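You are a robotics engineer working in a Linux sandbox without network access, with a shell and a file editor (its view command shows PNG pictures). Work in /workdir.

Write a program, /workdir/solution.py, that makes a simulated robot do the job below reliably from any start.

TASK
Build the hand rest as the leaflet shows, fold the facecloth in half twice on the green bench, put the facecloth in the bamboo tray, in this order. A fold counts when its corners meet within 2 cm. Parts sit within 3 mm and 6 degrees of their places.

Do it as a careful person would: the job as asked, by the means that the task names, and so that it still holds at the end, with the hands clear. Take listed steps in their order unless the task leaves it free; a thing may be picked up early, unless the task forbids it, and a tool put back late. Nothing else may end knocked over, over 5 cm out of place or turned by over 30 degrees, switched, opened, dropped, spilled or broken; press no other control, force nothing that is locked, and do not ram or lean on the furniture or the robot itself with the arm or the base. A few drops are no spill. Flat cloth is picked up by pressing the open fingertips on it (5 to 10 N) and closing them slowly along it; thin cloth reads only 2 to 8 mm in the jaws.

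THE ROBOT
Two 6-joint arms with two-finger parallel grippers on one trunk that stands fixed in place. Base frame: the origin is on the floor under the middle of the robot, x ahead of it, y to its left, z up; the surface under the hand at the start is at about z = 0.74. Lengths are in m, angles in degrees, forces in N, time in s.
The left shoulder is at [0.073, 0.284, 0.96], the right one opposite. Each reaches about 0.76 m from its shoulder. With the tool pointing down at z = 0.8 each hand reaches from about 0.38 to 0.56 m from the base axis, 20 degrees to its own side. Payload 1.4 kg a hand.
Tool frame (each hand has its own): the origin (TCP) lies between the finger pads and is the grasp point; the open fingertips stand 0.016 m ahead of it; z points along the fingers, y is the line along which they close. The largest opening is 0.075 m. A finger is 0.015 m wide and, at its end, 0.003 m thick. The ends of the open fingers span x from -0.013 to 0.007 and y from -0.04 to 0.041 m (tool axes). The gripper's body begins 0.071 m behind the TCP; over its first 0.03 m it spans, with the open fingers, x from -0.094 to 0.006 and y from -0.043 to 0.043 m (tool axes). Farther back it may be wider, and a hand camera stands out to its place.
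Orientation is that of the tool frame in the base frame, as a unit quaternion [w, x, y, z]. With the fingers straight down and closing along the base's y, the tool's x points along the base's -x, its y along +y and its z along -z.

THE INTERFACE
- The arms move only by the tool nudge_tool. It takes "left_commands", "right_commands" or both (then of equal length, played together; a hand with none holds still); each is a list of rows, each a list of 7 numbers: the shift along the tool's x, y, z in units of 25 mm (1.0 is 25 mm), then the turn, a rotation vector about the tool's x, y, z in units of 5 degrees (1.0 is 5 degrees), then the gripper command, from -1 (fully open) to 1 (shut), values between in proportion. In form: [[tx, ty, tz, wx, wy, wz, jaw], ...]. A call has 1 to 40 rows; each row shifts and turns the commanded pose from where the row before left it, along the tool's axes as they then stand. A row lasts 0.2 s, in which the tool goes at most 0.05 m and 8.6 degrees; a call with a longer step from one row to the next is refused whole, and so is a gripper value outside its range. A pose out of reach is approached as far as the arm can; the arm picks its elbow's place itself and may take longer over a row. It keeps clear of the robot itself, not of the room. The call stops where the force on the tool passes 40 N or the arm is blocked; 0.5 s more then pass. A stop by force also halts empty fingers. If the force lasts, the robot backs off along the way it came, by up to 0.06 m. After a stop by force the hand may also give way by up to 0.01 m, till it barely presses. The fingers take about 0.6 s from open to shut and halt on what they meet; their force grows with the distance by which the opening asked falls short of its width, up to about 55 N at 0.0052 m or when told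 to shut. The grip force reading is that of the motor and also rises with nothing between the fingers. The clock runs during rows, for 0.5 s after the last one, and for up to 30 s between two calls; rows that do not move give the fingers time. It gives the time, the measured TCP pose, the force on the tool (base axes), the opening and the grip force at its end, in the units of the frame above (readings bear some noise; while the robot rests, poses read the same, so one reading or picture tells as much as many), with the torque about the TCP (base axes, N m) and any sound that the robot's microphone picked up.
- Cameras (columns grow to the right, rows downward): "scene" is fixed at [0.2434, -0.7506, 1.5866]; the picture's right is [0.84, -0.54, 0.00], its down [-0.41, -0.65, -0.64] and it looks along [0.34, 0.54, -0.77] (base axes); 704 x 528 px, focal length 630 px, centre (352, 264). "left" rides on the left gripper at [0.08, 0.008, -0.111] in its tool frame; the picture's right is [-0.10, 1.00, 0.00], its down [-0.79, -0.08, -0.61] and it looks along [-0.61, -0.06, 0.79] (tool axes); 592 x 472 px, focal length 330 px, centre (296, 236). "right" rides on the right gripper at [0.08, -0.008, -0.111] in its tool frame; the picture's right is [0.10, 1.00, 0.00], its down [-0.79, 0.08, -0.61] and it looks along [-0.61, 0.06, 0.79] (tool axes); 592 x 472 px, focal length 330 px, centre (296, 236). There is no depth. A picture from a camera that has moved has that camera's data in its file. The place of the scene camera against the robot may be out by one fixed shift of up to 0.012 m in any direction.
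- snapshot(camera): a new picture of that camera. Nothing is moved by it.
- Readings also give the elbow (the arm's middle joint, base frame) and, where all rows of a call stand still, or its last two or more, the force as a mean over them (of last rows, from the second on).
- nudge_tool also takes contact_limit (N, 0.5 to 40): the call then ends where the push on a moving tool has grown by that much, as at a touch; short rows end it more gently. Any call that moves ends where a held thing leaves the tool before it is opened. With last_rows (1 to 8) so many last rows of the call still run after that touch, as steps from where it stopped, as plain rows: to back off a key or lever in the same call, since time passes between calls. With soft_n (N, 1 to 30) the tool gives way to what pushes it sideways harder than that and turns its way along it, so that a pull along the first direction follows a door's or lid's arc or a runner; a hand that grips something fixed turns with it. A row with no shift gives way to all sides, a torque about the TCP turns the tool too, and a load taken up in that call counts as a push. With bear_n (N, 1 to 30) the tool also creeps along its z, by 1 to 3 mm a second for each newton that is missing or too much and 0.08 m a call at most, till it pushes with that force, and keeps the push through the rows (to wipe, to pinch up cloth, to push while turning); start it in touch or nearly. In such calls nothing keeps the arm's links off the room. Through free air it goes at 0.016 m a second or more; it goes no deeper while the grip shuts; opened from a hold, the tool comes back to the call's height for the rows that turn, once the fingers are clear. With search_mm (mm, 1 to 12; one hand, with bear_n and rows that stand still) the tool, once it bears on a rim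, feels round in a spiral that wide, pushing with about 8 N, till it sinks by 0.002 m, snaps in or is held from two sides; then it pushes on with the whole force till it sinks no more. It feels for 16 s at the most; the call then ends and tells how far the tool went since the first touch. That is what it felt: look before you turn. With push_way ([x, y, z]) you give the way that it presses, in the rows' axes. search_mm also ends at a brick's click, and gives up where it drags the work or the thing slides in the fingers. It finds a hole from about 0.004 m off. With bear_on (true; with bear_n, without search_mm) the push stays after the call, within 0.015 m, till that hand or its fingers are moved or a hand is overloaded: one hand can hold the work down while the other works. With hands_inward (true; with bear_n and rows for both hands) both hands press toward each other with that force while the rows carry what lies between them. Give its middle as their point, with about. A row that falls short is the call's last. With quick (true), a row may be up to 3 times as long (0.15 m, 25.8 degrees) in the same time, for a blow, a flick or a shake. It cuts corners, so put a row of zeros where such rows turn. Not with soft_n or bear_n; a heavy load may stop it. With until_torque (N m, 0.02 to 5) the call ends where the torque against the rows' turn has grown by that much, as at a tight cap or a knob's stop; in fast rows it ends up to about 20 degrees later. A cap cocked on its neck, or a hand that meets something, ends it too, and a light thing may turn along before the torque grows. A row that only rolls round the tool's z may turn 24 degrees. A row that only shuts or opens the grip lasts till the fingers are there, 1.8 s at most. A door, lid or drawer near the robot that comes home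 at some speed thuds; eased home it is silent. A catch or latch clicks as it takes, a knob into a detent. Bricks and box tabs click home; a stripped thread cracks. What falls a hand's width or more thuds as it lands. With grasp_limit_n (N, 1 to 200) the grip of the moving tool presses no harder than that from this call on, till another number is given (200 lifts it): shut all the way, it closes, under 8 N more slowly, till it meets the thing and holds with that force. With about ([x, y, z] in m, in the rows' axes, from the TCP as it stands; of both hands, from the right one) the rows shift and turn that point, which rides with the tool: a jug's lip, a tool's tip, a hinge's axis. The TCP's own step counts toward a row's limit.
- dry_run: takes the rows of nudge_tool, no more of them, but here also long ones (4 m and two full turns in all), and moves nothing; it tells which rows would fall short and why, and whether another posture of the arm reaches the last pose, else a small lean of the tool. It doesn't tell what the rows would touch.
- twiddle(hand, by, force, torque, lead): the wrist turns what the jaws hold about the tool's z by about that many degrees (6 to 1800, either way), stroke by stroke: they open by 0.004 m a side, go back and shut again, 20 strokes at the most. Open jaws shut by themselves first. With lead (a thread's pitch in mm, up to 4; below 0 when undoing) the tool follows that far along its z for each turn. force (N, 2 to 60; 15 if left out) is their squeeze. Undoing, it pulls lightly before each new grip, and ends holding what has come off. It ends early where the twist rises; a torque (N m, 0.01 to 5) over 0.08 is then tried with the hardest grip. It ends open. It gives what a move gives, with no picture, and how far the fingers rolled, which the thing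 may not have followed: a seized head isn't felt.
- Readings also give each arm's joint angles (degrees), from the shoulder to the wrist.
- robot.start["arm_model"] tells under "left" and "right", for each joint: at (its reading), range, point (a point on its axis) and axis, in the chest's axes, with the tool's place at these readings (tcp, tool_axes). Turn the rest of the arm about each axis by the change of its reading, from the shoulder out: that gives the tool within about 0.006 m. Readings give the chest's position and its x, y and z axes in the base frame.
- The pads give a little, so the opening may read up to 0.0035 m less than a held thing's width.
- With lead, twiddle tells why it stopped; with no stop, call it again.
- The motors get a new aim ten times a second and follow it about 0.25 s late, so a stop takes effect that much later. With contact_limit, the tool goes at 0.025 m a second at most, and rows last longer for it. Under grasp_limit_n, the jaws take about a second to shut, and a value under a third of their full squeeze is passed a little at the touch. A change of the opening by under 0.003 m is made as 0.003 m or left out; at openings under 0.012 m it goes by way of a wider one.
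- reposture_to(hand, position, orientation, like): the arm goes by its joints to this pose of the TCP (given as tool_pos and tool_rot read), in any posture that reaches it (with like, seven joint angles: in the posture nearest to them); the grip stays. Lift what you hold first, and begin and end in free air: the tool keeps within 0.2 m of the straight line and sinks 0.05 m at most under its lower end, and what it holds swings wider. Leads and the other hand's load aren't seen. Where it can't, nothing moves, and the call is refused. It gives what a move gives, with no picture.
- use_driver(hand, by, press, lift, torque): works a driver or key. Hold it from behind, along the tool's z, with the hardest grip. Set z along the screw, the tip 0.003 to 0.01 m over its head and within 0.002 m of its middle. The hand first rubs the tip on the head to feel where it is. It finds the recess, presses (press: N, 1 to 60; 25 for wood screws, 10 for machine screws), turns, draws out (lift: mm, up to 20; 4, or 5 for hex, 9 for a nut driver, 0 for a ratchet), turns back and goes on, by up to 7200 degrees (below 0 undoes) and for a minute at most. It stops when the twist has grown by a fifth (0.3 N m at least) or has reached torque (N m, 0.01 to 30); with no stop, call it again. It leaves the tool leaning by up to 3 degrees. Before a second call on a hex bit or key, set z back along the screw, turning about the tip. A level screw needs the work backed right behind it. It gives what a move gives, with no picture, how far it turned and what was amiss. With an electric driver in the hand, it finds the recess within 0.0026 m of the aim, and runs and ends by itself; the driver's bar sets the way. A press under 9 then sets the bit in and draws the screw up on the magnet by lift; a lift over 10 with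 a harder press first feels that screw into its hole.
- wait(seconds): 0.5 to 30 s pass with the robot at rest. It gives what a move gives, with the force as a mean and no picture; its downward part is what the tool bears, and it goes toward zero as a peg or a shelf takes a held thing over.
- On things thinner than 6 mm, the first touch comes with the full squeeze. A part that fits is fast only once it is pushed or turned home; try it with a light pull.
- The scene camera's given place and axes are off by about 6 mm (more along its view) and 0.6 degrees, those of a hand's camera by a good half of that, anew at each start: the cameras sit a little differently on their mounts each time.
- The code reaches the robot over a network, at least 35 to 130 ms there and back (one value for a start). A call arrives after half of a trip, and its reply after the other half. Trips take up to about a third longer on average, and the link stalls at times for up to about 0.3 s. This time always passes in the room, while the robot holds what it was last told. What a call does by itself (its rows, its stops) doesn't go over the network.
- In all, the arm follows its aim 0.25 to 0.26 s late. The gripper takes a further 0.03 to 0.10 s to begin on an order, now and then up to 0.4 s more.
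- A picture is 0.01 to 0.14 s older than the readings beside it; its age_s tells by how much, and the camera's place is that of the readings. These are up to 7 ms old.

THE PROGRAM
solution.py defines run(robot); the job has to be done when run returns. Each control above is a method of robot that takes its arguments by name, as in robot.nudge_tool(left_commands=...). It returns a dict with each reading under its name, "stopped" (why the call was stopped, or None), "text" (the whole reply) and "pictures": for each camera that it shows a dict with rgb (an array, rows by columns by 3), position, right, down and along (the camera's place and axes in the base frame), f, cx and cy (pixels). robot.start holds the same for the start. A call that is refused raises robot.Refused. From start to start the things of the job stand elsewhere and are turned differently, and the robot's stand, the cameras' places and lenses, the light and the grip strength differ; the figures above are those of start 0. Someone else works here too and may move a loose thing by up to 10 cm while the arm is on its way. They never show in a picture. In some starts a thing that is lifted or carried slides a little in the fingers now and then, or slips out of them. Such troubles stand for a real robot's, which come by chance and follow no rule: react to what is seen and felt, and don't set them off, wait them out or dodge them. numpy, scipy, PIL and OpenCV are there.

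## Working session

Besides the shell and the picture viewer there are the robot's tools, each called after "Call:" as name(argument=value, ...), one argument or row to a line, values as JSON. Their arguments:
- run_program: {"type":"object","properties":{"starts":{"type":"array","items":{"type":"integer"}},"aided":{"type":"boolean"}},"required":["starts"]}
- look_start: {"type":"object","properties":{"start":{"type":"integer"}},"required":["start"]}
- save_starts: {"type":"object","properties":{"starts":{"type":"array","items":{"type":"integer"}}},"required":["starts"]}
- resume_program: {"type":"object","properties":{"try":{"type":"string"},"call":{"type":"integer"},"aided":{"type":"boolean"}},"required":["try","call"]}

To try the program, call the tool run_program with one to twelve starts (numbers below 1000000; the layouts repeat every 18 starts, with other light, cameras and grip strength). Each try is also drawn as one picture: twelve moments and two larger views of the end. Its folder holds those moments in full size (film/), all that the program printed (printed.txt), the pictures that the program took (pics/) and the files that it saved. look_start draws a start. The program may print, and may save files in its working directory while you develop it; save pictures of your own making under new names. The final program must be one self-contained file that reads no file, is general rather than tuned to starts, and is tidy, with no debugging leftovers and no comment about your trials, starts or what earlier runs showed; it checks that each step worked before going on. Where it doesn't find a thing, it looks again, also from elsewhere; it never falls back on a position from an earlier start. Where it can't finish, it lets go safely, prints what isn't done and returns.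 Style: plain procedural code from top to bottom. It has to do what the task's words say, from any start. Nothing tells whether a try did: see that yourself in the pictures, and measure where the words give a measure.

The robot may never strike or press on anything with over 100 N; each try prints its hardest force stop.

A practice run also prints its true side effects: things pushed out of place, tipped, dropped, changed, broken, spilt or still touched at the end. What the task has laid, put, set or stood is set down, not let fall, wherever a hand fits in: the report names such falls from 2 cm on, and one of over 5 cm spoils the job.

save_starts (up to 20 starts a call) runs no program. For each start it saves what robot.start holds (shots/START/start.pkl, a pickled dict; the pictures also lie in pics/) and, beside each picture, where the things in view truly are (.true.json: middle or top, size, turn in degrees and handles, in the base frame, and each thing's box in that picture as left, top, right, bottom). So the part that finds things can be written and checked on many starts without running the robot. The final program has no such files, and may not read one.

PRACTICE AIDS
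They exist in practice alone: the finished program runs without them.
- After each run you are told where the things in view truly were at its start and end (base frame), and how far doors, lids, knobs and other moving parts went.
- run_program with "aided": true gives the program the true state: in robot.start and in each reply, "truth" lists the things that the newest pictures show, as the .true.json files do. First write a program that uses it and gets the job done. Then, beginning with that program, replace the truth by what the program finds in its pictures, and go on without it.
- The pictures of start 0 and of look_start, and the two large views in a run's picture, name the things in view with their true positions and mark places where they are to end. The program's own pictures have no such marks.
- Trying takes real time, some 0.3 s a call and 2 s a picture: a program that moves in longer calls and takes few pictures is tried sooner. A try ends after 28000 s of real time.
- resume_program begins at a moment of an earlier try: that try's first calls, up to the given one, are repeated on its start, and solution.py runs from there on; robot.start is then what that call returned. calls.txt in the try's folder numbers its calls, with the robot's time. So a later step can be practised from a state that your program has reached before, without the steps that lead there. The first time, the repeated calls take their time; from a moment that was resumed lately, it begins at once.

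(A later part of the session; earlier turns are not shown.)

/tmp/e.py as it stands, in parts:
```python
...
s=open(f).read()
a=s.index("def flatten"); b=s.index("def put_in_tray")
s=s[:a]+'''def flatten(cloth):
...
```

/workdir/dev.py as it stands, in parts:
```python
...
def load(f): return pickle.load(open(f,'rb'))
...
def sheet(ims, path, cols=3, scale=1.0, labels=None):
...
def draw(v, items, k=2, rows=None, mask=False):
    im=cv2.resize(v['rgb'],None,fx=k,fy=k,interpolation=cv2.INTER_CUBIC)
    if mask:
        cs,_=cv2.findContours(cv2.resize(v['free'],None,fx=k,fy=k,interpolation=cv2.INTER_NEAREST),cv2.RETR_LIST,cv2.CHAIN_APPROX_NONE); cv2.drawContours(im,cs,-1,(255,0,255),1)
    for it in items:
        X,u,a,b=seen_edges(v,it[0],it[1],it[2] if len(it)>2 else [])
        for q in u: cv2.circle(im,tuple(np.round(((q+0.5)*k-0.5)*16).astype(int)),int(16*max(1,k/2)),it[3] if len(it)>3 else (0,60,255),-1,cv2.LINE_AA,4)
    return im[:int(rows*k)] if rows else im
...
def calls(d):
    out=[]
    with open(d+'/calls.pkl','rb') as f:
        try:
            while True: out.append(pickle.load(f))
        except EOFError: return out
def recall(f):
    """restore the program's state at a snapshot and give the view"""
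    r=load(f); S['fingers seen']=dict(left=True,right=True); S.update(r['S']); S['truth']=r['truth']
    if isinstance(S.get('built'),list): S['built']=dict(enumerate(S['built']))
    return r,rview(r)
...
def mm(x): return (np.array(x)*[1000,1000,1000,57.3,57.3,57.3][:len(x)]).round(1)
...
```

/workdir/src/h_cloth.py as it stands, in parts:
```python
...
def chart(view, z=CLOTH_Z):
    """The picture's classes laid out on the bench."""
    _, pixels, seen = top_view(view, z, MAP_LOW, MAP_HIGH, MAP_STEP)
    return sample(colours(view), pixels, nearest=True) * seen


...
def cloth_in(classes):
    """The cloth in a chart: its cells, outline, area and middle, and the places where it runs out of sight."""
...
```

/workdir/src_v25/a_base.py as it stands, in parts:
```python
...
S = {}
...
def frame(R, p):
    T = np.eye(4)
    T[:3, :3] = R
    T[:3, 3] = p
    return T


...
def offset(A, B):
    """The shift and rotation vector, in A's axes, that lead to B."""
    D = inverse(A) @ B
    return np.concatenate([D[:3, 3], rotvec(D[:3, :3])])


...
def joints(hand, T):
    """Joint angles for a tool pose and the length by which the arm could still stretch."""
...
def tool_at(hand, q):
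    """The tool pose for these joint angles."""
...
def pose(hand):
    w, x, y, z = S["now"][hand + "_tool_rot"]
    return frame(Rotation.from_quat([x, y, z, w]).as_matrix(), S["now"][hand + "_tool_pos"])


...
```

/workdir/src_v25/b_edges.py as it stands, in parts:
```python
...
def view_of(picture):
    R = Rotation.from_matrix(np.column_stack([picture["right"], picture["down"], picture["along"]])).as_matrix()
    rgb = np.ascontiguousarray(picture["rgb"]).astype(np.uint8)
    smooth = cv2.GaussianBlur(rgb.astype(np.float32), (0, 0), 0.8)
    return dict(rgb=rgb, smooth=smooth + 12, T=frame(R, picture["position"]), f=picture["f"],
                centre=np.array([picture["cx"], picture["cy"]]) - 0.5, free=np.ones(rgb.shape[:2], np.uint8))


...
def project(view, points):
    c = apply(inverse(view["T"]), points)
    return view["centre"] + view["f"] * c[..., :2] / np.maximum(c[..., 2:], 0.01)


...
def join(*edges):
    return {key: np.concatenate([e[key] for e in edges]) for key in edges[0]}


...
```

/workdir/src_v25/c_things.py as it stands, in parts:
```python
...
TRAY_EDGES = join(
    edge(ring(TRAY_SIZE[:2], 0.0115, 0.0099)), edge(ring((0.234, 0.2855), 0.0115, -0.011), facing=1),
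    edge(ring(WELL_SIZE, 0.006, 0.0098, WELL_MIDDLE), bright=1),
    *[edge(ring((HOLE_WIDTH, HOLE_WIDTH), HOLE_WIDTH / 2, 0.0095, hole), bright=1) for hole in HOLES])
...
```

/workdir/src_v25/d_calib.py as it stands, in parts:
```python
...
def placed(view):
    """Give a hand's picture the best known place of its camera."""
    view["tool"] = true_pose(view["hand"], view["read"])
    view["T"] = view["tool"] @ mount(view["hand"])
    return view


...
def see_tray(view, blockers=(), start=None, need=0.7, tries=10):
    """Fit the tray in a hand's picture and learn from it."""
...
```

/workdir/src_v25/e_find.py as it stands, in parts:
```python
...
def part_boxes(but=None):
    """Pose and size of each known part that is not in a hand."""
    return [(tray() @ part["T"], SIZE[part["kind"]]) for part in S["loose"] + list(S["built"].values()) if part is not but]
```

```bash
cd /workdir && cat src/c_things.py | head -30; cat src/f_reach.py
```

```text
# ---------------------------------------------------------------- the kit (each frame in the middle of its part)

BENCH_Z = 0.74
TRAY_SIZE = (0.235, 0.286, 0.022)
WELL_SIZE, WELL_MIDDLE, WELL_FLOOR = (0.219, 0.209), (0.0, -0.031), -0.004
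HOLES, HOLE_WIDTH = ((-0.0697, 0.1105), (0.0697, 0.1105)), 0.0243
POCKETS, POCKET_SIZE = ((-0.0507, 0.0), (0.0507, 0.0)), (0.0813, 0.0396)
SIZE = dict(leg=(0.0228, 0.0228, 0.070), bridge=(0.198, 0.0495, 0.019), cushion=(0.080, 0.038, 0.024))

TRAY_EDGES = join(
    edge(ring(TRAY_SIZE[:2], 0.0115, 0.0099)), edge(ring((0.234, 0.2855), 0.0115, -0.011), facing=1),
    edge(ring(WELL_SIZE, 0.006, 0.0098, WELL_MIDDLE), bright=1),
    *[edge(ring((HOLE_WIDTH, HOLE_WIDTH), HOLE_WIDTH / 2, 0.0095, hole), bright=1) for hole in HOLES])
TOP_EDGES = dict(bridge=join(*[edge(ring(POCKET_SIZE, 0.0, 0.008, pocket, 0.003), bright=1) for pocket in POCKETS]),
                 cushion=edge(ring(SIZE["cushion"][:2], 0.003, -0.007, step=0.003), facing=1, bright=-1))


def body(size, layers):
    """Points on a convex part, from its layers: height, inset and corner radius."""
    angles = [way(a) for a in np.arange(0, 360, 10) + 5]
    return np.array([np.sign(d) * [size[0] / 2 - inset - r, size[1] / 2 - inset - r, 0] + r * d + z * UP
                     for z, inset, r in layers for d in angles])


SURFACE = dict(
    leg=body(SIZE["leg"], [(s * z, inset, 0.0114 - inset) for s in (-1, 1) for z, inset in ((0.035, 0.0015), (0.0335, 0))]),
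    bridge=body(SIZE["bridge"], [(-0.0095, 0, 0.005), (0.0088, 0, 0.005), (0.0095, 0.0007, 0.0043)]),
    cushion=body(SIZE["cushion"], [(-0.0115, 0.0002, 0.003), (-0.007, 0, 0.003), (0.006, 0.0006, 0.006),


# ---------------------------------------------------------------- moving among things

def box_points(low, high, step):
    grid = np.stack(np.meshgrid(*[np.linspace(a, b, int((b - a) / step) + 2) for a, b in zip(low, high)]), -1).reshape(-1, 3)
    return grid[(np.isclose(grid, low) | np.isclose(grid, high)).any(1)]


FINGER_POINTS = np.vstack([FINGER_OUT[:1], FINGER_IN[:2], walk(FINGER_OUT, 0.008)[0], walk(FINGER_IN, 0.008)[0]])
BODY_POINTS = np.vstack([box_points((-0.094, -0.055, -0.10), (0.008, 0.055, -0.071), 0.022),
                         box_points((-0.08, -0.036, -0.21), (-0.008, 0.036, -0.13), 0.04),
                         box_points((0.03, -0.025, -0.135), (0.10, 0.025, -0.095), 0.03)])


def gripper_points(width):
    finger = FINGER_POINTS + [0, width / 2, 0]
    return np.vstack([finger, finger * [1, -1, 1], BODY_POINTS])


OPEN_GRIPPER = gripper_points(MAX_OPENING)


def slack(hand, T, width=MAX_OPENING):
    """Degrees left to the nearest joint stop; a nearly straight arm and the robot's own stand count as stops."""
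    arm, (q, stretch), points = S["arm"][hand], joints(hand, T), apply(T, gripper_points(width))
    q = q - np.degrees(S["x"][ARM[hand]][JOINTS]) * [arm["sign"], 1, 1, 1, arm["sign"], arm["sign"]]
    stand = np.maximum(np.maximum(points[:, 0] - 0.167, points[:, 2] - 0.877), np.abs(points[:, 1]) - 0.425).min()
    column = np.linalg.norm(points[:, :2] - arm["base"][:2], axis=1).min() - 0.078
    elbow = 150 + 16 * ramp(T[2, 3], 0.9, 0.84) - q[2]
    return min((q - arm["range"][:, 0]).min(), (arm["range"][:, 1] - q).min(), elbow, 1000 * min(stretch - 0.008, stand, column))


def within_reach(hand, T):
    """T, with the tool leaning outward as little as the arm needs to get there."""
    axis = way(heading_of(T[:3, 3] - S["arm"][hand]["base"]) - 90)
    options = [frame(turn(axis, lean) @ T[:3, :3], T[:3, 3]) for lean in range(0, 43, 3)]
    return max(options, key=lambda P: min(slack(hand, P), 3.0))


def rest_box():
    """The room that the finished hand rest takes up."""
    return tray() @ frame(np.eye(3), REST_BOX[0]), REST_BOX[1]


def obstacles(but=None):
    if not S["bamboo"]:
        return []
    parts = [rest_box()] if len(S["built"]) == len(SEATS) else part_boxes(but)
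    return parts + [(tray() @ frame(np.eye(3), middle), size) for middle, size in TRAY_BOXES]


def gap_to(points, B, size):
    gap = np.abs((points - B[:3, 3]) @ B[:3, :3]) - np.array(size) / 2
    return (np.linalg.norm(np.maximum(gap, 0), axis=1) + np.minimum(gap.max(1), 0)).min()


def clearance(points, boxes):
    """The least distance from these points to the boxes and the bench."""
    return min([points[:, 2].min() - BENCH_Z] + [gap_to(points, *box) for box in boxes])


def go(hand, *goals, **options):
    """Straight legs to true poses."""
    return move(hand, *[reading_for(hand, goal) for goal in goals], **options)


def travel(hand, goal, load=None, width=None, speed=0.2, but=None):
    """Rise as little as is needed to clear everything, swing over, and come down to goal."""
    boxes, points = obstacles(but), gripper_points(max(S["jaw"][hand], opening(hand), width or 0))
    if S["cloth"]:
        boxes.append((frame(np.eye(3), S["cloth"]["middle"]), (0.36, 0.36, 0.07)))
    points = points if load is None else np.vstack([points, load])
    for _ in range(3):
        start, sag = here(hand), max((S["aim"][hand] - pose(hand))[2, 3], 0)
        for height in np.arange(min(start[2, 3], goal[2, 3]), 1.2, 0.01):
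            A, B = (within_reach(hand, shifted(T, UP * (height - T[2, 3]))) if height > T[2, 3] else T for T in (start, goal))
            path = sweep(hand, A, B)
            checks = [blend(P, Q, s) for P, Q in zip([A] + path, path) for s in (0, 0.5, 1)]
            if all(clearance(apply(T, points), boxes) > 0.014 + sag for T in checks):
                break
        A, B = reading_for(hand, A), reading_for(hand, B)
        if height > start[2, 3] and width and start[2, 3] < BENCH_Z + 0.06:
            move(hand, A, speed=speed)
        reply = move(hand, *[A][:int(height > start[2, 3])], *sweep(hand, A, B), speed=speed, width=width)
        if not (reply["short"] or reply["stopped"]) or np.linalg.norm(pose(hand)[:3, 3] - B[:3, 3]) < 0.02:
            return go(hand, goal, speed=speed) if height > goal[2, 3] else reply
    return reply


def correct(hand, goal):
    """Add what the soft arm still lacks of goal to its command."""
    miss = offset(pose(hand), reading_for(hand, goal))
    return move(hand, S["aim"][hand] @ nudge(miss), speed=0.06)


def settle(hand, goal, within=0.0012, tries=3):
    for _ in range(tries):
        miss = offset(here(hand), goal)
        if np.linalg.norm(miss[:3]) + 0.04 * np.linalg.norm(miss[3:]) < within or correct(hand, goal)["stopped"]:
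            break


def ease_off(hand):
    """Take the push off what the hand bears on: a stop on touch sets its command to where it is."""
    for _ in range(3):
        if move(hand, shifted(S["aim"][hand], -0.008 * UP), speed=0.02, contact_limit=0.5)["stopped"]:
            break


def rise(hand, height, speed=0.08):
    """Lift straight up by at least about this much."""
    top = pose(hand)[2, 3] + height
    for _ in range(4):
        if pose(hand)[2, 3] < top - 0.006:
            reply = move(hand, shifted(S["aim"][hand], (top - pose(hand)[2, 3]) * UP), speed=speed)
            if reply["stopped"] or reply["short"]:
                break


def vantage(hand, target, distance, swing=0.0):
    """A pose from which the hand's camera sees target above the fingers, or as near to one as the arm gets."""
    base, options = S["arm"][hand]["base"], []
    for more in np.arange(0, 0.3, 0.03):
        for pitch in range(-20, 45, 5):
            T = down_pose([0, 0, 0], heading_of(target - base) + swing, pitch)
            T = shifted(T, target - apply(T @ S["mount"][hand], (distance + more) * unit([0, -0.27, 1])))
            room = min(slack(hand, T) - 8, 500 * (np.linalg.norm((T[:3, 3] - base)[:2]) - 0.16), 500 * (T[0, 3] - 0.16))
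            options.append((abs(pitch) + 300 * more - 20 * min(room, 0), T))
    return min(options, key=lambda option: option[0])[1]


def parking(hand):
    base = S["arm"][hand]["base"]
    heading = 45 * np.sign(base[1])
    return down_pose(base * [1, 1, 0] + 0.24 * way(heading) + 0.97 * UP, heading)


def park(hand):
    if np.linalg.norm(here(hand)[:3, 3] - parking(hand)[:3, 3]) > 0.04:
        travel(hand, parking(hand), width=MAX_OPENING, speed=0.25)


def other(hand):
    return HANDS[1 - HANDS.index(hand)]
```

```bash
cd /workdir && cp -r src src_v26 && grep -n "meet\|survey\|seize\|touched\|shut \|TRUTH state\|TRUTH folded\|strip" runs/040_start131/log.txt | cut -c1-175 | sed -n 1,75p
```

```text
116:[ 208.3] meet left 0.87 356
117:[ 213.7]   survey left (0.0333, 76, array([0.4842, 0.2836]))
118:[ 221.7]   survey left (0.0421, 0, array([0.4917, 0.3035]))
119:[ 221.7] TRUTH state open 0.49 top 0.797 [[412, 362, 743], [335, 263, 753], [560, 239, 743], [562, 430, 746]] sides [126, 226, 191, 165] 
126:[ 240.8]   survey left (0.0516, 64, array([0.4353, 0.2566]))
127:[ 247.9]   survey left (0.0555, 0, array([0.4268, 0.2513]))
128:[ 247.9] TRUTH state open 0.62 top 0.779 [[298, 321, 743], [270, 190, 748], [516, 202, 743], [515, 390, 745]] sides [134, 246, 188, 228] 
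135:[ 268.8]   survey left (0.0606, 16, array([0.4265, 0.2802]))
136:[ 276.1]   survey left (0.0606, 0, array([0.4264, 0.2802]))
137:[ 276.1] TRUTH state open 0.67 top 0.782 [[307, 411, 743], [291, 265, 758], [515, 201, 743], [531, 399, 746]] sides [148, 233, 199, 224] 
143:[ 279.3]   seize left 21 [0.  2.5]
144:[ 284.9]   touched left [ 0.9 -0.4 -2.8] 3.1
145:[ 289.1]   shut left [12.5 -4.7 -2.1] [-2.0, -0.1, 9.6] 0.0032
146:[ 296.6]   seize right 21 [ 2.5 17.5]
148:[ 302.7]   touched right [ 2.1  4.  10. ] 5.8
149:[ 306.8]   shut right [14.7 11.  10.9] [-1.3, -1.0, 5.4] 0.0077
162:[ 335.5]   survey left (0.0657, 0, array([0.502 , 0.1427]))
163:[ 335.5] TRUTH state open 0.75 top 0.773 [[653, 225, 744], [639, 79, 743], [378, 9, 743], [362, 277, 743]] sides [147, 270, 268, 296] 
169:[ 343.7]   seize left 5 [ 2.5 -2.5]
170:[ 350.6]   touched left [ 1.4  0.8 -5.9] 6.4
171:[ 354.6]   shut left [12.  -3.7 -5.7] [-2.0, 2.3, 8.5] 0.0038
172:[ 362.5]   seize right 13 [0.  2.5]
173:[ 367.2]   touched right [-0.8 -0.4  0.8] 3.7
174:[ 371.4]   shut right [ 4.3 -2.8 -0.3] [-1.4, -0.1, 5.4] 0.0048
182:[ 399.8]   survey left (0.0843, 45, array([0.4706, 0.1495]))
183:[ 407.4]   survey left (0.0856, 0, array([0.4715, 0.1474]))
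184:[ 407.4] TRUTH state open 0.98 top 0.756 [[343, 314, 743], [295, 22, 743], [573, -10, 743], [625, 266, 756]] sides [296, 280, 281, 286] 
190:[ 414.9]   seize left 3 [5. 0.]
191:[ 422.9]   touched left [-1.1  0.8 -5.4] 9.4
192:[ 426.9]   shut left [11.4  2.2 -2.6] [-3.6, 0.4, 9.0] 0.0061
193:[ 435.0]   seize right 6 [-2.5 10. ]
194:[ 439.9]   touched right [1.  2.5 1.1] 2.6
195:[ 444.0]   shut right [6.  1.4 0.9] [-1.9, -0.1, 7.7] 0.0051
204:[ 467.4]   survey left (0.1033, 110, array([0.4925, 0.1257]))
205:[ 475.1]   survey left (0.1046, 0, array([0.4931, 0.1252]))
206:[ 475.1] TRUTH state open 0.99 top 0.749 [[600, 278, 746], [557, 0, 745], [265, 37, 743], [312, 332, 743]] sides [281, 294, 299, 293] 
209:[ 475.1] strip [33  6  1] 223 [83.253  0.09 ]
211:[ 482.1]   seize left 2 [-32.5  17.5]
212:[ 488.0]   touched left [-0.4  0.5 -5.3] 4.4
213:[ 492.0]   shut left [11.2 -7.6 -3.4] [-1.1, -0.2, 8.8] 0.0029
214:[ 499.9]   seize right 1 None
216:[ 516.8]   survey left (0.0831, 103, array([0.4498, 0.1639]))
217:[ 524.4]   survey left (0.0878, 15, array([0.4435, 0.1598]))
218:[ 532.1]   survey left (0.0879, 0, array([0.4433, 0.1597]))
219:[ 532.1] TRUTH folded open 1.0 top 0.749 [[592, 289, 745], [557, -1, 745], [264, 39, 743], [306, 327, 748]] sides [292, 296, 291, 289] 
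225:[ 532.1] TRUTH state open 1.0 top 0.749 [[592, 289, 745], [557, -1, 745], [264, 39, 743], [306, 327, 748]] sides [292, 296, 291, 289] 
228:[ 532.1] strip [33  5  1] 220 [79.333  0.075]
230:[ 546.1]   seize left 7 [2.5 5. ]
231:[ 552.0]   touched left [ 0.3  1.  -4.5] 7.1
232:[ 554.8]   shut left [ 9.  -4.2 -4.8] [-1.8, 1.5, 9.0] 0.0026
233:[ 562.9]   seize right 6 [-2.5  7.5]
234:[ 567.8]   touched right [-0.2  0.2  1.5] 3.4
235:[ 572.0]   shut right [12.5  2.5  7.4] [-1.3, -0.9, 7.7] 0.0026
251:[ 607.4]   survey left (0.0468, 0, array([0.5237, 0.1438]))
252:[ 607.4] TRUTH folded open 0.53 top 0.762 [[650, 86, 746], [357, 72, 745], [376, 69, 750], [657, 90, 762]] sides [293, 20, 282, 18] 
254:[ 621.2]   seize right 31 [ 0.9 11.9]
255:[ 627.1]   touched right [0.3 1.3 3.4] 4.0
256:[ 631.5]   shut right [17.5  8.2  3.7] [-1.7, -0.6, 6.4] 0.0038
257:[ 640.5]   seize left 37 [ 3.6 -7.1]
258:[ 646.2]   touched left [ 1.8 -0.6 -0.6] 11.3
260:[ 649.4]   shut left [12.2 -3.2  5.7] [0.1, 0.4, 0.9] 0.0038
277:[ 678.9]   survey left (0.0352, 45, array([0.6197, 0.0825]))
278:[ 686.4]   survey left (0.0352, 0, array([0.6197, 0.0825]))
279:[ 686.4] TRUTH folded open 0.28 top 0.78 [[582, 94, 743], [580, 98, 762], [591, 104, 755], [592, 101, 749]] sides [20, 14, 7, 14] 
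284:[ 686.4] TRUTH state open 0.28 top 0.78 [[582, 94, 743], [580, 98, 762], [591, 104, 755], [592, 101, 749]] sides [20, 14, 7, 14] 
291:[ 707.9]   survey left (0.023, 38, array([0.4365, 0.2741]))
292:[ 716.1]   survey left (0.0248, 0, array([0.4385, 0.2807]))
293:[ 716.1] TRUTH state open 0.27 top 0.777 [[504, 242, 743], [503, 240, 761], [511, 250, 755], [512, 252, 750]] sides [18, 14, 5, 15] 
304:[ 736.7]   survey left (0.0261, 0, array([0.417, 0.215]))
305:[ 736.7] TRUTH state open 0.28 top 0.779 [[477, 171, 743], [472, 161, 761], [484, 171, 756], [486, 180, 750]] sides [21, 16, 11, 15] 
312:[ 753.7]   survey left (0.0264, 15, array([0.3669, 0.1715]))
313:[ 755.8]   survey left (0.0269, 0, array([0.3663, 0.1695]))
314:[ 755.8] TRUTH state open 0.29 top 0.779 [[415, 111, 743], [404, 98, 760], [421, 109, 755], [426, 118, 750]] sides [24, 21, 11, 15] 
321:[ 777.4]   survey left (0.0259, 0, array([0.3754, 0.2345]))
322:[ 777.4] TRUTH state open 0.29 top 0.778 [[417, 168, 743], [405, 156, 760], [423, 165, 755], [429, 174, 750]] sides [24, 21, 12, 15] 
```

```bash
cd /workdir && cat > exp/q1.py <<'EOF'
# picture's own camera place against the last reply's pose
exec(open('/workdir/dev.py').read())
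for d in sorted(glob.glob(f'/workdir/runs/{sys.argv[1]}_start*')):
    out=[]; n=0
    for f in sorted(glob.glob(d+'/snap_*')):
        if '_scene_' in f: continue
        r=load(f); h=r['cam']; S['now']=r['now']; p=r['pic']
        T=frame(np.column_stack([p['right'],p['down'],p['along']]),p['position'])
        o=offset(pose(h)@r['S']['mount'][h],T); n+=1
        if np.linalg.norm(o[:3])>0.0015 or np.degrees(np.linalg.norm(o[3:]))>0.4: out.append('%s%s@%d:%.0fmm,%.1f°'%(h[0],r['tag'][:6],r['now']['t'],1000*np.linalg.norm(o[:3]),np.degrees(np.linalg.norm(o[3:]))))
    print(d[-3:],n,len(out),' '.join(out)[:400])
EOF
python3 exp/q1.py 040
```

```text
126 145 4 rtray_v@101:2mm,0.4° rtray_v@138:4mm,0.9° lland_f@443:2mm,0.1° lhover@928:2mm,0.2°
127 137 19 rtray_v@47:2mm,0.0° rtray_v@50:2mm,0.1° rhover@254:2mm,0.2° rhover@392:2mm,0.1° rhover@455:2mm,0.2° rsecond@482:2mm,0.0° rsee_cr@488:2mm,0.1° rsee_cr@490:2mm,0.2° rsee_cr@493:2mm,0.1° rlandin@497:2mm,0.2° rhover@841:2mm,0.2° rhover@1189:2mm,0.2° rhover@1329:2mm,0.1° rhover@1345:2mm,0.2° rsee_cr@1377:2mm,0.2° rsee_cr@1379:2mm,0.2° rsee_cr@1381:2mm,0.1° rsee_cr@1382:2mm,0.1° rsee_cr@1384:2mm,0.1°
128 127 5 rtray_v@94:2mm,0.2° rtray_v@97:2mm,0.1° rtray_v@150:2mm,0.2° lhover@984:2mm,0.4° rhover@1257:2mm,0.2°
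130 119 6 rtray_v@44:2mm,0.2° rhover@340:2mm,0.2° rhover@487:2mm,0.3° rhover@621:2mm,0.3° rsee_cr@656:2mm,0.3° rsee_cr@930:2mm,0.2°
131 121 2 lsurvey@467:2mm,0.6° rsee_cr@661:3mm,0.3°
133 80 2 rsee_cr@587:2mm,0.1° rsee_cr@589:2mm,0.1°
135 126 0 
136 154 3 rsecond@574:2mm,0.1° rsee_cr@582:2mm,0.1° rhover@954:2mm,0.1°
137 130 4 rsee_cr@538:2mm,0.4° rsee_cr@539:2mm,0.3° rsee_cr@541:3mm,0.3° rhover@1088:2mm,0.1°
138 139 3 rtray_v@64:2mm,0.2° lland_f@931:2mm,0.3° lsurvey@1037:1mm,0.4°
141 161 17 rtray_v@42:2mm,0.2° rtray_v@45:2mm,0.2° rhover@249:2mm,0.2° rhover@310:2mm,0.2° rhover@378:2mm,0.3° rsecond@467:2mm,0.1° rsee_cr@473:2mm,0.1° rsee_cr@475:3mm,0.1° rsee_cr@478:2mm,0.1° rsee_cr@480:2mm,0.1° rhover@885:2mm,0.1° rhover@1334:2mm,0.1° rland_f@1494:2mm,0.1° rsee_cr@1564:2mm,0.2° rsee_cr@1567:2mm,0.2° rlandin@1572:2mm,0.1° rsurvey@1670:2mm,0.1°
143 45 1 ltray_v@188:2mm,0.2°
```

```bash
cd /workdir && cat > exp/q2.py <<'EOF'
exec(open('/workdir/dev.py').read())
fs=sorted(glob.glob('/workdir/runs/040_start131/snap_*'))
ims=[];lab=[]
for f in fs:
    r=load(f); t=r['now']['t']
    if 395<t<720 and r['cam']!='scene' and r['tag'] in('survey','hover'):
        x=r['S']['x']; print(int(t),r['cam'],r['tag'],'J',np.degrees(x[0:6]).round(1),'B',mm(x[6:9]),'R',mm(x[15:21]),'tray',(x[42:]*[1000,1000,57.3]).round(1))
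        if int(t) in(467,475,678,686):
            r,v=recall(f); x0=S['x'].copy(); fit=see_tray(v,part_boxes(),need=0.8); print('   fit',fit['good'],round(fit['share'],2),fit['count'],mm((S['x']-x0)[6:9]))
            ims.append(draw(v,[(TRAY_EDGES,fit['T'])],1)); lab.append(int(t))
sheet(ims,'/workdir/pics/a.png',2,1,lab)
EOF
rm -f pics/a.png; python3 exp/q2.py
```

```text
399 left survey J [-0.3  1.  -2.3 -2.7 -0.3 -2.1] B [-7.  -1.4 -3.9] R [-0. -0. -0. -0.  0.  0.] tray [ 425.5 -248.1  -26.3]
407 left survey J [-0.3  1.  -2.2 -2.8 -0.3 -2.1] B [-7.  -1.5 -3.9] R [-0.1  0.2 -0.2  0.1  0.   0. ] tray [ 425.6 -248.   -26.3]
414 left hover J [-0.3  1.4 -2.5 -3.  -0.3 -2. ] B [-7.5 -1.  -2.5] R [ 0.1  0.3 -0.2  0.1 -0.   0. ] tray [ 426.3 -249.4  -26.5]
435 right hover J [-0.3  1.4 -2.5 -3.  -0.3 -2. ] B [-7.5 -1.  -2.5] R [ 0.  0. -0.  0. -0.  0.] tray [ 426.3 -249.4  -26.5]
467 left survey J [-0.3  1.4 -2.5 -3.  -0.3 -2. ] B [-7.5 -1.  -2.5] R [ 0.  0. -0.  0. -0.  0.] tray [ 426.3 -249.4  -26.5]
   fit False 0.03 128 [0. 0. 0.]
475 left survey J [-0.3  1.4 -2.5 -3.  -0.3 -2. ] B [-7.5 -1.  -2.5] R [ 0.  0. -0.  0. -0.  0.] tray [ 426.3 -249.4  -26.5]
   fit False 0.95 11 [0. 0. 0.]
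482 left hover J [-0.3  1.4 -2.5 -3.  -0.3 -2. ] B [-7.5 -1.  -2.5] R [ 0.  0. -0.  0. -0.  0.] tray [ 426.3 -249.4  -26.5]
499 right hover J [-0.3  1.4 -2.3 -3.2 -0.3 -2. ] B [-7.6 -0.9 -1.4] R [ 0.   0.   0.2 -0.  -0.   0. ] tray [ 426.3 -249.4  -26.5]
516 left survey J [-0.3  1.4 -2.3 -3.2 -0.3 -2. ] B [-7.6 -0.9 -1.4] R [ 0.   0.   0.2 -0.  -0.   0. ] tray [ 426.3 -249.4  -26.5]
524 left survey J [-0.2  1.4 -2.3 -3.1 -0.4 -2. ] B [-7.6 -1.  -1.3] R [ 0.1  0.1  0.   0.  -0.   0.1] tray [ 426.4 -249.4  -26.5]
532 left survey J [-0.2  1.4 -2.3 -3.1 -0.4 -2. ] B [-7.6 -1.  -1.3] R [ 0.  0.  0.  0. -0.  0.] tray [ 426.4 -249.4  -26.5]
546 left hover J [-0.2  1.4 -2.4 -3.1 -0.3 -1.9] B [-7.7 -1.  -1.7] R [-0.4  0.   0.1 -0.1  0.  -0.1] tray [ 426.5 -249.7  -26.5]
562 right hover J [-0.2  1.4 -2.1 -3.4 -0.3 -1.9] B [-7.7 -0.9 -0.3] R [-0.   0.   0.3 -0.   0.  -0. ] tray [ 426.6 -249.8  -26.6]
607 left survey J [-0.2  1.4 -2.1 -3.4 -0.3 -1.9] B [-7.7 -0.9 -0.3] R [-0.  0.  0. -0.  0. -0.] tray [ 426.7 -249.8  -26.5]
621 right hover J [-0.2  1.4 -2.1 -3.4 -0.3 -1.9] B [-7.7 -1.  -0.3] R [ 0.1  0.1 -0.1  0.1 -0.   0. ] tray [ 426.7 -249.8  -26.5]
640 left hover J [-0.2  1.4 -2.1 -3.4 -0.3 -1.9] B [-7.7 -1.  -0.3] R [ 0.1  0.1 -0.1  0.1 -0.   0. ] tray [ 426.7 -249.8  -26.5]
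678 left survey J [-0.2  1.4 -2.1 -3.4 -0.3 -1.9] B [-7.7 -1.  -0.3] R [ 0.  0. -0.  0. -0.  0.] tray [ 426.7 -249.8  -26.5]
   fit False 0.01 137 [0. 0. 0.]
686 left survey J [-0.2  1.4 -2.1 -3.4 -0.3 -1.9] B [-7.7 -1.  -0.3] R [ 0.  0. -0.  0. -0.  0.] tray [ 426.7 -249.8  -26.5]
   fit False 0.0 2 [0. 0. 0.]
707 left survey J [-0.2  1.4 -2.1 -3.4 -0.3 -1.9] B [-7.7 -1.  -0.3] R [ 0.  0. -0.  0. -0.  0.] tray [ 426.7 -249.8  -26.5]
716 left survey J [-0.2  1.3 -2.1 -3.4 -0.3 -1.9] B [-7.7 -0.9 -0.5] R [-0.1 -0.1  0.2 -0.1 -0.  -0. ] tray [ 426.7 -249.9  -26.6]
```

```bash
cd /workdir && cat > exp/q2.py <<'EOF'
exec(open('/workdir/dev.py').read())
fs=sorted(glob.glob('/workdir/runs/040_start131/snap_*'))
ims=[];lab=[]
for f in fs:
    r=load(f); t=r['now']['t']
    if r['cam']!='scene' and r['tag'] in('survey',) and int(t) in(399,467,475,678,686,607):
        r,v=recall(f); c=[q for q in r['truth'] if q['name']=='facecloth']
        im=v['rgb'].copy()
        if c:
            for u in project(v,np.array(c[0]['own_corners'])): cv2.circle(im,tuple(np.round(u).astype(int)),4,(0,0,255),-1)
        print(int(t),np.round(r['now']['left_joint angles'],0),joints('left',pose('left'))[0].round(),r['now']['left_contact_force'],r['now']['stopped'],r['pic'].get('age_s'),mm(offset(pose('left'),S['aim']['left'])))
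        ims.append(im); lab.append(int(t))
sheet(ims,'/workdir/pics/a.png',3,0.7,lab)
EOF
rm -f pics/a.png; python3 exp/q2.py
```

```text
399 [ 44.   0.   0.  91.  83. 116. -67.] [ 44.   0.  91.  83. 116. -67.] [1.0, -1.1, 1.8] None 0.044 [ 0.5 -1.9 -1.8 -0.6  0.1  0.4]
467 [ 26.  -7.   0.  98.  75. 101. -87.] [ 26.  -7.  98.  75. 101. -87.] [1.2, -0.8, 0.1] None 0.037 [ 0.   0.1 -9.1 -1.3  0.2 -0.1]
475 [-5. -8.  0. 96. 78. 59. 61.] [-5. -8. 96. 78. 59. 61.] [-1.8, -0.4, -1.5] None 0.034 [ 0.7  1.1 -1.6  0.6  0.2  0.3]
607 [ 44.   5.   0.  92.  75. 118. -68.] [ 44.   5.  92.  75. 118. -68.] [-0.3, -1.3, 1.4] None 0.036 [ 10.6   4.9 -16.6   1.9  -1.7   1.4]
678 [ 41.  -5.   0.  92.  79. 120. -68.] [ 41.  -5.  92.  79. 120. -68.] [-0.3, 0.4, -2.6] None 0.026 [ 1.7  0.9 -4.9 -1.  -0.2 -0.7]
686 [ 5. 15.  0. 71. 76. 62. 69.] [ 5. 15. 71. 75. 62. 69.] [-0.8, 0.8, -1.1] None 0.025 [ 0.3  0.   0.3  0.3  0.4 -0.4]
```

View /workdir/pics/a.png

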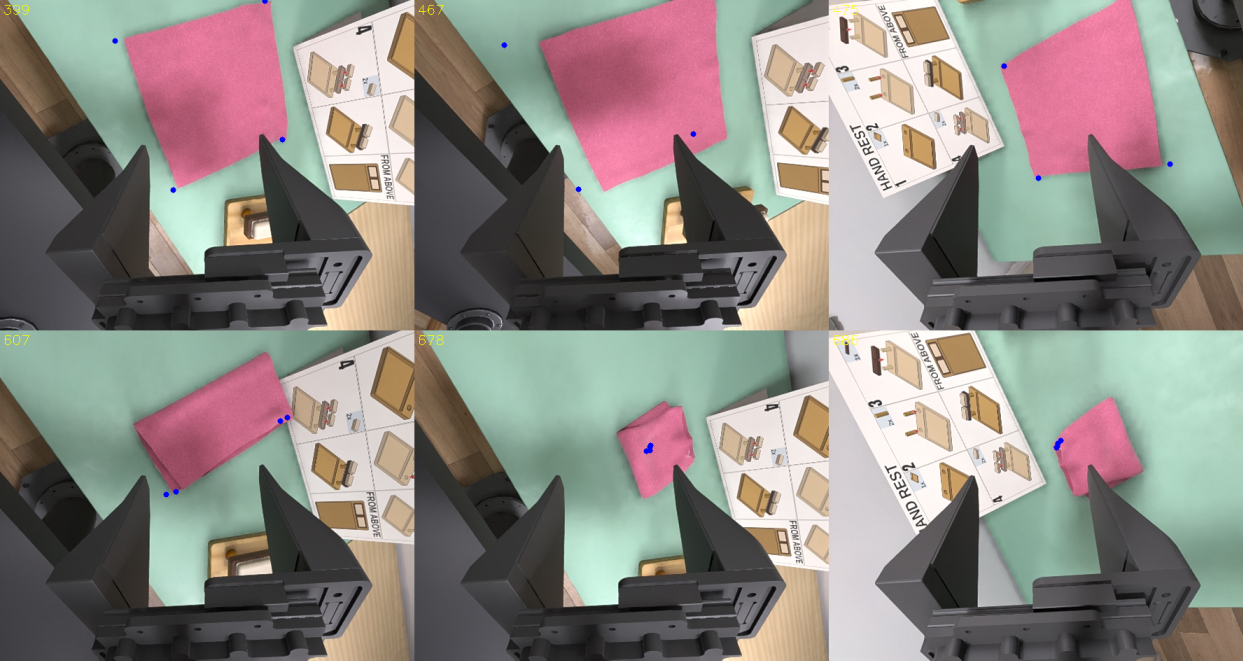

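```bash
cd /workdir && cat > exp/q2.py <<'EOF'
exec(open('/workdir/dev.py').read())
fs=sorted(glob.glob('/workdir/runs/040_start131/snap_*'))
for f in fs:
    r=load(f); t=r['now']['t']
    if r['cam']!='scene' and r['tag'] in('survey',) and int(t) in(399,467,475,678,686,607):
        r,v=recall(f); raw=view_of(r['pic'])['T']
        print(int(t),os.path.basename(f),'corr',mm(offset(raw,v['T'])),'cam',v['T'][:3,3].round(3),v['T'][:3,2].round(3))
C=calls('/workdir/runs/040_start131')
for c in C:
    r=c['reply']
    if 455<r['t']<476 or 668<r['t']<687:
        k=c['kw']; print(round(r['t'],1),c['name'],{a:len(b) for a,b in k.items() if 'comm' in a},np.round(r['left_joint angles']),r['left_elbow'],r['left_contact_force'],r['stopped'],[l for l in r['text'].splitlines() if 'row' in l or 'sound' in l or 'hear' in l][:2])
EOF
python3 exp/q2.py | cut -c1-260; ls runs/040_start131 | head -5; ls runs/040_start131/pics | tail -3
```

```text
399 snap_058_left_survey.pkl corr [ 0.1  6.8 -2.9 -1.   5.4 -0.8] cam [0.315 0.224 1.206] [ 0.139 -0.382 -0.914]
467 snap_066_left_survey.pkl corr [  5.6   6.4 -10.4   0.3   5.5   0.6] cam [0.352 0.302 1.188] [ 0.045 -0.518 -0.854]
475 snap_067_left_survey.pkl corr [-3.3 -0.3 -4.4 -2.2 -2.1 -1.4] cam [0.245 0.195 1.213] [ 0.593  0.086 -0.801]
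607 snap_090_left_survey.pkl corr [ 2.1  7.8 -4.3 -0.9  5.4 -0.5] cam [0.336 0.207 1.186] [ 0.191 -0.374 -0.908]
678 snap_107_left_survey.pkl corr [ 2.1  7.6 -6.9 -1.   5.7 -0.6] cam [0.304 0.253 1.232] [ 0.305 -0.404 -0.862]
686 snap_108_left_survey.pkl corr [-4.4 -2.9 -3.9 -1.8 -2.3 -1.7] cam [0.352 0.142 1.213] [ 0.603  0.071 -0.794]
455.5 nudge_tool {'left_commands': 25, 'right_commands': 25} [  6.  70.   0.  42.  68.  80. -96.] [0.327, 0.272, 1.05] [-4.8, 0.3, 0.5] None []
457.2 nudge_tool {'left_commands': 5, 'right_commands': 5} [  6.  75.   0.  32.  69.  80. -95.] [0.333, 0.2712, 1.0291] [4.3, -0.6, -0.6] None []
459.3 nudge_tool {'left_commands': 7, 'right_commands': 7} [  6.  68.   0.  34.  69.  80. -95.] [0.3232, 0.2709, 1.0601] [4.0, -0.1, -0.7] None []
464.7 nudge_tool {'right_commands': 24} [  6.  68.   0.  34.  69.  80. -95.] [0.3232, 0.2709, 1.0601] [0.4, -0.1, -0.8] None []
467.4 nudge_tool {'left_commands': 10} [ 26.  -7.   0.  98.  75. 101. -87.] [0.0472, 0.3061, 1.222] [1.2, -0.8, 0.1] None []
475.1 nudge_tool {'left_commands': 33} [-5. -8.  0. 96. 78. 59. 61.] [0.0431, 0.299, 1.2208] [-1.8, -0.4, -1.5] None []
669.2 nudge_tool {'left_commands': 8, 'right_commands': 8} [  3.  73.   0.  27.  76.  53. -86.] [0.3321, 0.2871, 1.0369] [3.6, -0.4, -0.7] None []
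675.6 nudge_tool {'right_commands': 29} [  3.  72.   0.  28.  76.  53. -86.] [0.3309, 0.2869, 1.0403] [3.8, 0.2, -1.1] None []
678.9 nudge_tool {'left_commands': 13} [ 41.  -5.   0.  92.  79. 120. -68.] [0.0581, 0.3021, 1.2232] [-0.3, 0.4, -2.6] None []
686.4 nudge_tool {'left_commands': 32} [ 5. 15.  0. 71. 76. 62. 69.] [0.15, 0.2918, 1.2141] [-0.8, 0.8, -1.1] None []
calls.pkl
calls.txt
film
film.png
log.txt
818_scene.png
820_scene.json
820_scene.png
```

```bash
cd /workdir && cat > exp/q3.py <<'EOF'
# survey views: how far the seen cloth lies from the true one, against the move before
exec(open('/workdir/dev.py').read())
rows=[]
for d in sorted(glob.glob(f'/workdir/runs/{sys.argv[1]}_start*')):
    C=calls(d); ts=np.array([c['reply']['t'] for c in C])
    for f in sorted(glob.glob(d+'/snap_*_survey.pkl')):
        r,v=recall(f); h=r['cam']; c=[q for q in r['truth'] if q['name']=='facecloth']
        cl=cloth_in(chart(v))
        if not c or not cl or len(cl['hidden'])>120: continue
        P=np.array(c[0]['own_corners']); lo,hi=cl['outline'].min(0),cl['outline'].max(0)
        e=np.linalg.norm(((lo+hi)/2-c[0]['centre'])[:2]); e2=np.linalg.norm((cl['middle']-c[0]['centre'])[:2])
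        k=np.argmin(abs(ts-r['now']['t'])); n=len(C[k]['kw'].get(h+'_commands',[]))
        dq=np.array(C[k]['reply'][h+'_joint angles'])-np.array(C[k-1]['reply'][h+'_joint angles'])
        rows.append((round(1000*min(e,e2)),d[-3:],int(r['now']['t']),h[0],n,dq.round().astype(int).tolist(),int(np.abs(dq[:4]).max()/max(n,1)/0.2),int(r['now'][h+'_joint angles'][1]),r['pic'].get('age_s'),len(cl['hidden'])))
rows.sort(reverse=True)
for r in rows[:14]: print(r)
print(len(rows),np.percentile([r[0] for r in rows],[50,90,95]))
for r in sorted(rows,key=lambda r:-r[6])[:14]: print('fast',r)
EOF
python3 exp/q3.py 040 | cut -c1-200
```

```text
(128, '131', 678, 'l', 13, [38, -78, 0, 64, 2, 67, 18], 29, -5, 0.026, 45)
(71, '131', 467, 'l', 10, [20, -75, 0, 64, 6, 21, 8], 37, -7, 0.037, 110)
(61, '138', 1037, 'l', 13, [38, -77, 0, 65, 3, 68, 22], 29, -6, 0.018, 0)
(51, '143', 245, 'l', 12, [-11, -23, 0, -31, 46, 26, -58], 12, -9, 0.021, 94)
(41, '141', 972, 'l', 35, [-34, -1, 0, 2, -1, -26, 160], 4, -27, 0.091, 62)
(34, '127', 175, 'l', 12, [-21, -34, 0, 22, 14, 31, -64], 14, 0, 0.118, 0)
(33, '141', 900, 'l', 9, [31, -54, 0, 11, 23, 12, 13], 29, -21, 0.101, 34)
(32, '143', 252, 'l', 29, [11, -9, 0, 0, 7, -24, 167], 1, -18, 0.019, 0)
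(32, '141', 941, 'l', 35, [-36, -9, 0, 7, 2, -25, 160], 5, -31, 0.102, 63)
(32, '137', 1481, 'l', 19, [20, -77, 0, 64, 3, 13, -79], 20, -12, 0.043, 0)
(32, '135', 177, 'l', 12, [-18, -51, 0, 31, 32, 32, -54], 21, -12, 0.048, 3)
(32, '128', 210, 'l', 14, [2, -38, 0, -17, 38, 31, -60], 13, -11, 0.044, 64)
(32, '126', 261, 'l', 13, [-5, -29, 0, -14, 32, 25, -65], 11, 1, 0.04, 65)
(31, '133', 211, 'l', 14, [3, -60, 0, 20, 23, 32, -58], 21, -13, 0.024, 0)
428 [13. 25. 28.]
fast (16, '127', 599, 'l', 9, [16, -72, 0, 49, 4, 12, 16], 39, -16, 0.112, 27)
fast (11, '137', 649, 'l', 10, [20, -78, 0, 64, 5, 22, 20], 39, -10, 0.049, 88)
fast (71, '131', 467, 'l', 10, [20, -75, 0, 64, 6, 21, 8], 37, -7, 0.037, 110)
fast (17, '127', 694, 'l', 10, [18, -76, 0, 54, 5, 22, 17], 37, -16, 0.1, 24)
fast (14, '127', 787, 'l', 10, [19, -76, 0, 53, 15, 22, 18], 37, -16, 0.094, 21)
fast (18, '127', 287, 'l', 10, [37, -71, 0, 57, 5, 36, 38], 35, -6, 0.112, 24)
fast (9, '130', 804, 'l', 10, [20, -71, 0, 52, 14, 22, 10], 35, -9, 0.035, 86)
fast (9, '130', 372, 'l', 10, [20, -71, 0, 54, 14, 22, 10], 35, -8, 0.025, 91)
fast (26, '141', 282, 'l', 11, [35, -71, 0, 55, 14, 36, 43], 32, -7, 0.107, 50)
fast (15, '141', 623, 'l', 11, [41, -72, 0, 57, 15, 36, 36], 32, -9, 0.09, 31)
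fast (8, '126', 1338, 'l', 12, [44, -78, 0, 60, 17, 40, 5], 32, -11, 0.039, 9)
fast (8, '126', 874, 'l', 12, [46, -78, 0, 61, 14, 40, 6], 32, -11, 0.017, 23)
fast (7, '126', 633, 'l', 12, [46, -78, 0, 61, 15, 40, 4], 32, -11, 0.03, 11)
fast (6, '135', 1098, 'l', 12, [49, -77, 0, 50, 29, 42, 28], 32, -16, 0.03, 20)
```

```bash
cd /workdir && cat > exp/q4.py <<'EOF'
exec(open('/workdir/dev.py').read())
for s,n,A in (('131','snap_107_left_survey.pkl',0.0265),('131','snap_066_left_survey.pkl',0.0885),('138',1037,0.0275)):
    d='/workdir/runs/040_start'+s
    f=d+'/'+n if isinstance(n,str) else [f for f in sorted(glob.glob(d+'/snap_*left_survey.pkl')) if int(load(f)['now']['t'])==n][0]
    r,v=recall(f); c=np.array([q for q in r['truth'] if q['name']=='facecloth'][0]['centre'])
    C=calls(d); k=np.argmin([abs(x['reply']['t']-r['now']['t']) for x in C])
    q1=joints('left',pose('left'))[0]; S['now']=C[k-1]['reply']; q0=joints('left',pose('left'))[0]; S['now']=r['now']
    def tr(q):
        w=placed(dict(v,read=tool_at('left',q))); cl=cloth_in(chart(w))
        return (mm(cl['middle']-c)[:2].round().tolist(),round(cl['area']/A,2)) if cl else None
    print(s,'as read',tr(q1), 'torque',r['now']['left_ft_torque'])
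    print('  along',[(a,tr(q1+a*(q0-q1))) for a in (0.1,0.2,0.3)])
    for j in (1,2,3): print('  joint',j,[(a,tr(q1+a*np.eye(6)[j])) for a in (-10,-5,5,10)])
EOF
python3 exp/q4.py | cut -c1-220
```

```text
131 as read ([107.0, -72.0], np.float64(1.33)) torque [-0.04, 0.04, -0.07]
  along [(0.1, ([82.0, -96.0], np.float64(1.12))), (0.2, ([68.0, -118.0], np.float64(0.98))), (0.3, ([63.0, -138.0], np.float64(0.87)))]
  joint 1 [(-10, ([223.0, -147.0], np.float64(2.37))), (-5, ([158.0, -105.0], np.float64(1.74))), (5, ([64.0, -44.0], np.float64(1.04))), (10, ([28.0, -21.0], np.float64(0.82)))]
  joint 2 [(-10, ([263.0, -180.0], np.float64(2.43))), (-5, ([178.0, -121.0], np.float64(1.76))), (5, ([46.0, -29.0], np.float64(1.04))), (10, ([-6.0, 9.0], np.float64(0.83)))]
  joint 3 [(-10, ([239.0, -170.0], np.float64(2.07))), (-5, ([168.0, -117.0], np.float64(1.62))), (5, ([54.0, -31.0], np.float64(1.13))), (10, ([6.0, 7.0], np.float64(1.0)))]
131 as read ([62.0, -36.0], np.float64(1.17)) torque [-0.05, -0.01, -0.01]
  along [(0.1, ([84.0, -51.0], np.float64(1.14))), (0.2, ([107.0, -62.0], np.float64(1.09))), (0.3, ([130.0, -68.0], np.float64(1.02)))]
  joint 1 [(-10, ([150.0, -103.0], np.float64(1.89))), (-5, ([101.0, -66.0], np.float64(1.47))), (5, ([29.0, -11.0], np.float64(0.95))), (10, ([1.0, 10.0], np.float64(0.78)))]
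  joint 2 [(-10, ([196.0, -128.0], np.float64(1.96))), (-5, ([123.0, -78.0], np.float64(1.49))), (5, ([8.0, -0.0], np.float64(0.94))), (10, ([-40.0, 31.0], np.float64(0.78)))]
  joint 3 [(-10, ([185.0, -112.0], np.float64(1.64))), (-5, ([120.0, -71.0], np.float64(1.36))), (5, ([9.0, -6.0], np.float64(1.04))), (10, ([-41.0, 22.0], np.float64(0.96)))]
138 as read ([54.0, -32.0], np.float64(1.01)) torque [-0.01, -0.01, -0.05]
  along [(0.1, ([32.0, -59.0], np.float64(0.86))), (0.2, ([20.0, -85.0], np.float64(0.76))), (0.3, ([16.0, -108.0], np.float64(0.68)))]
  joint 1 [(-10, ([145.0, -99.0], np.float64(1.68))), (-5, ([95.0, -62.0], np.float64(1.28))), (5, ([19.0, -6.0], np.float64(0.81))), (10, ([-11.0, 16.0], np.float64(0.66)))]
  joint 2 [(-10, ([184.0, -135.0], np.float64(1.74))), (-5, ([113.0, -79.0], np.float64(1.3))), (5, ([2.0, 10.0], np.float64(0.8))), (10, ([-44.0, 48.0], np.float64(0.66)))]
  joint 3 [(-10, ([164.0, -126.0], np.float64(1.47))), (-5, ([105.0, -76.0], np.float64(1.19))), (5, ([8.0, 9.0], np.float64(0.88))), (10, ([-34.0, 47.0], np.float64(0.79)))]
```

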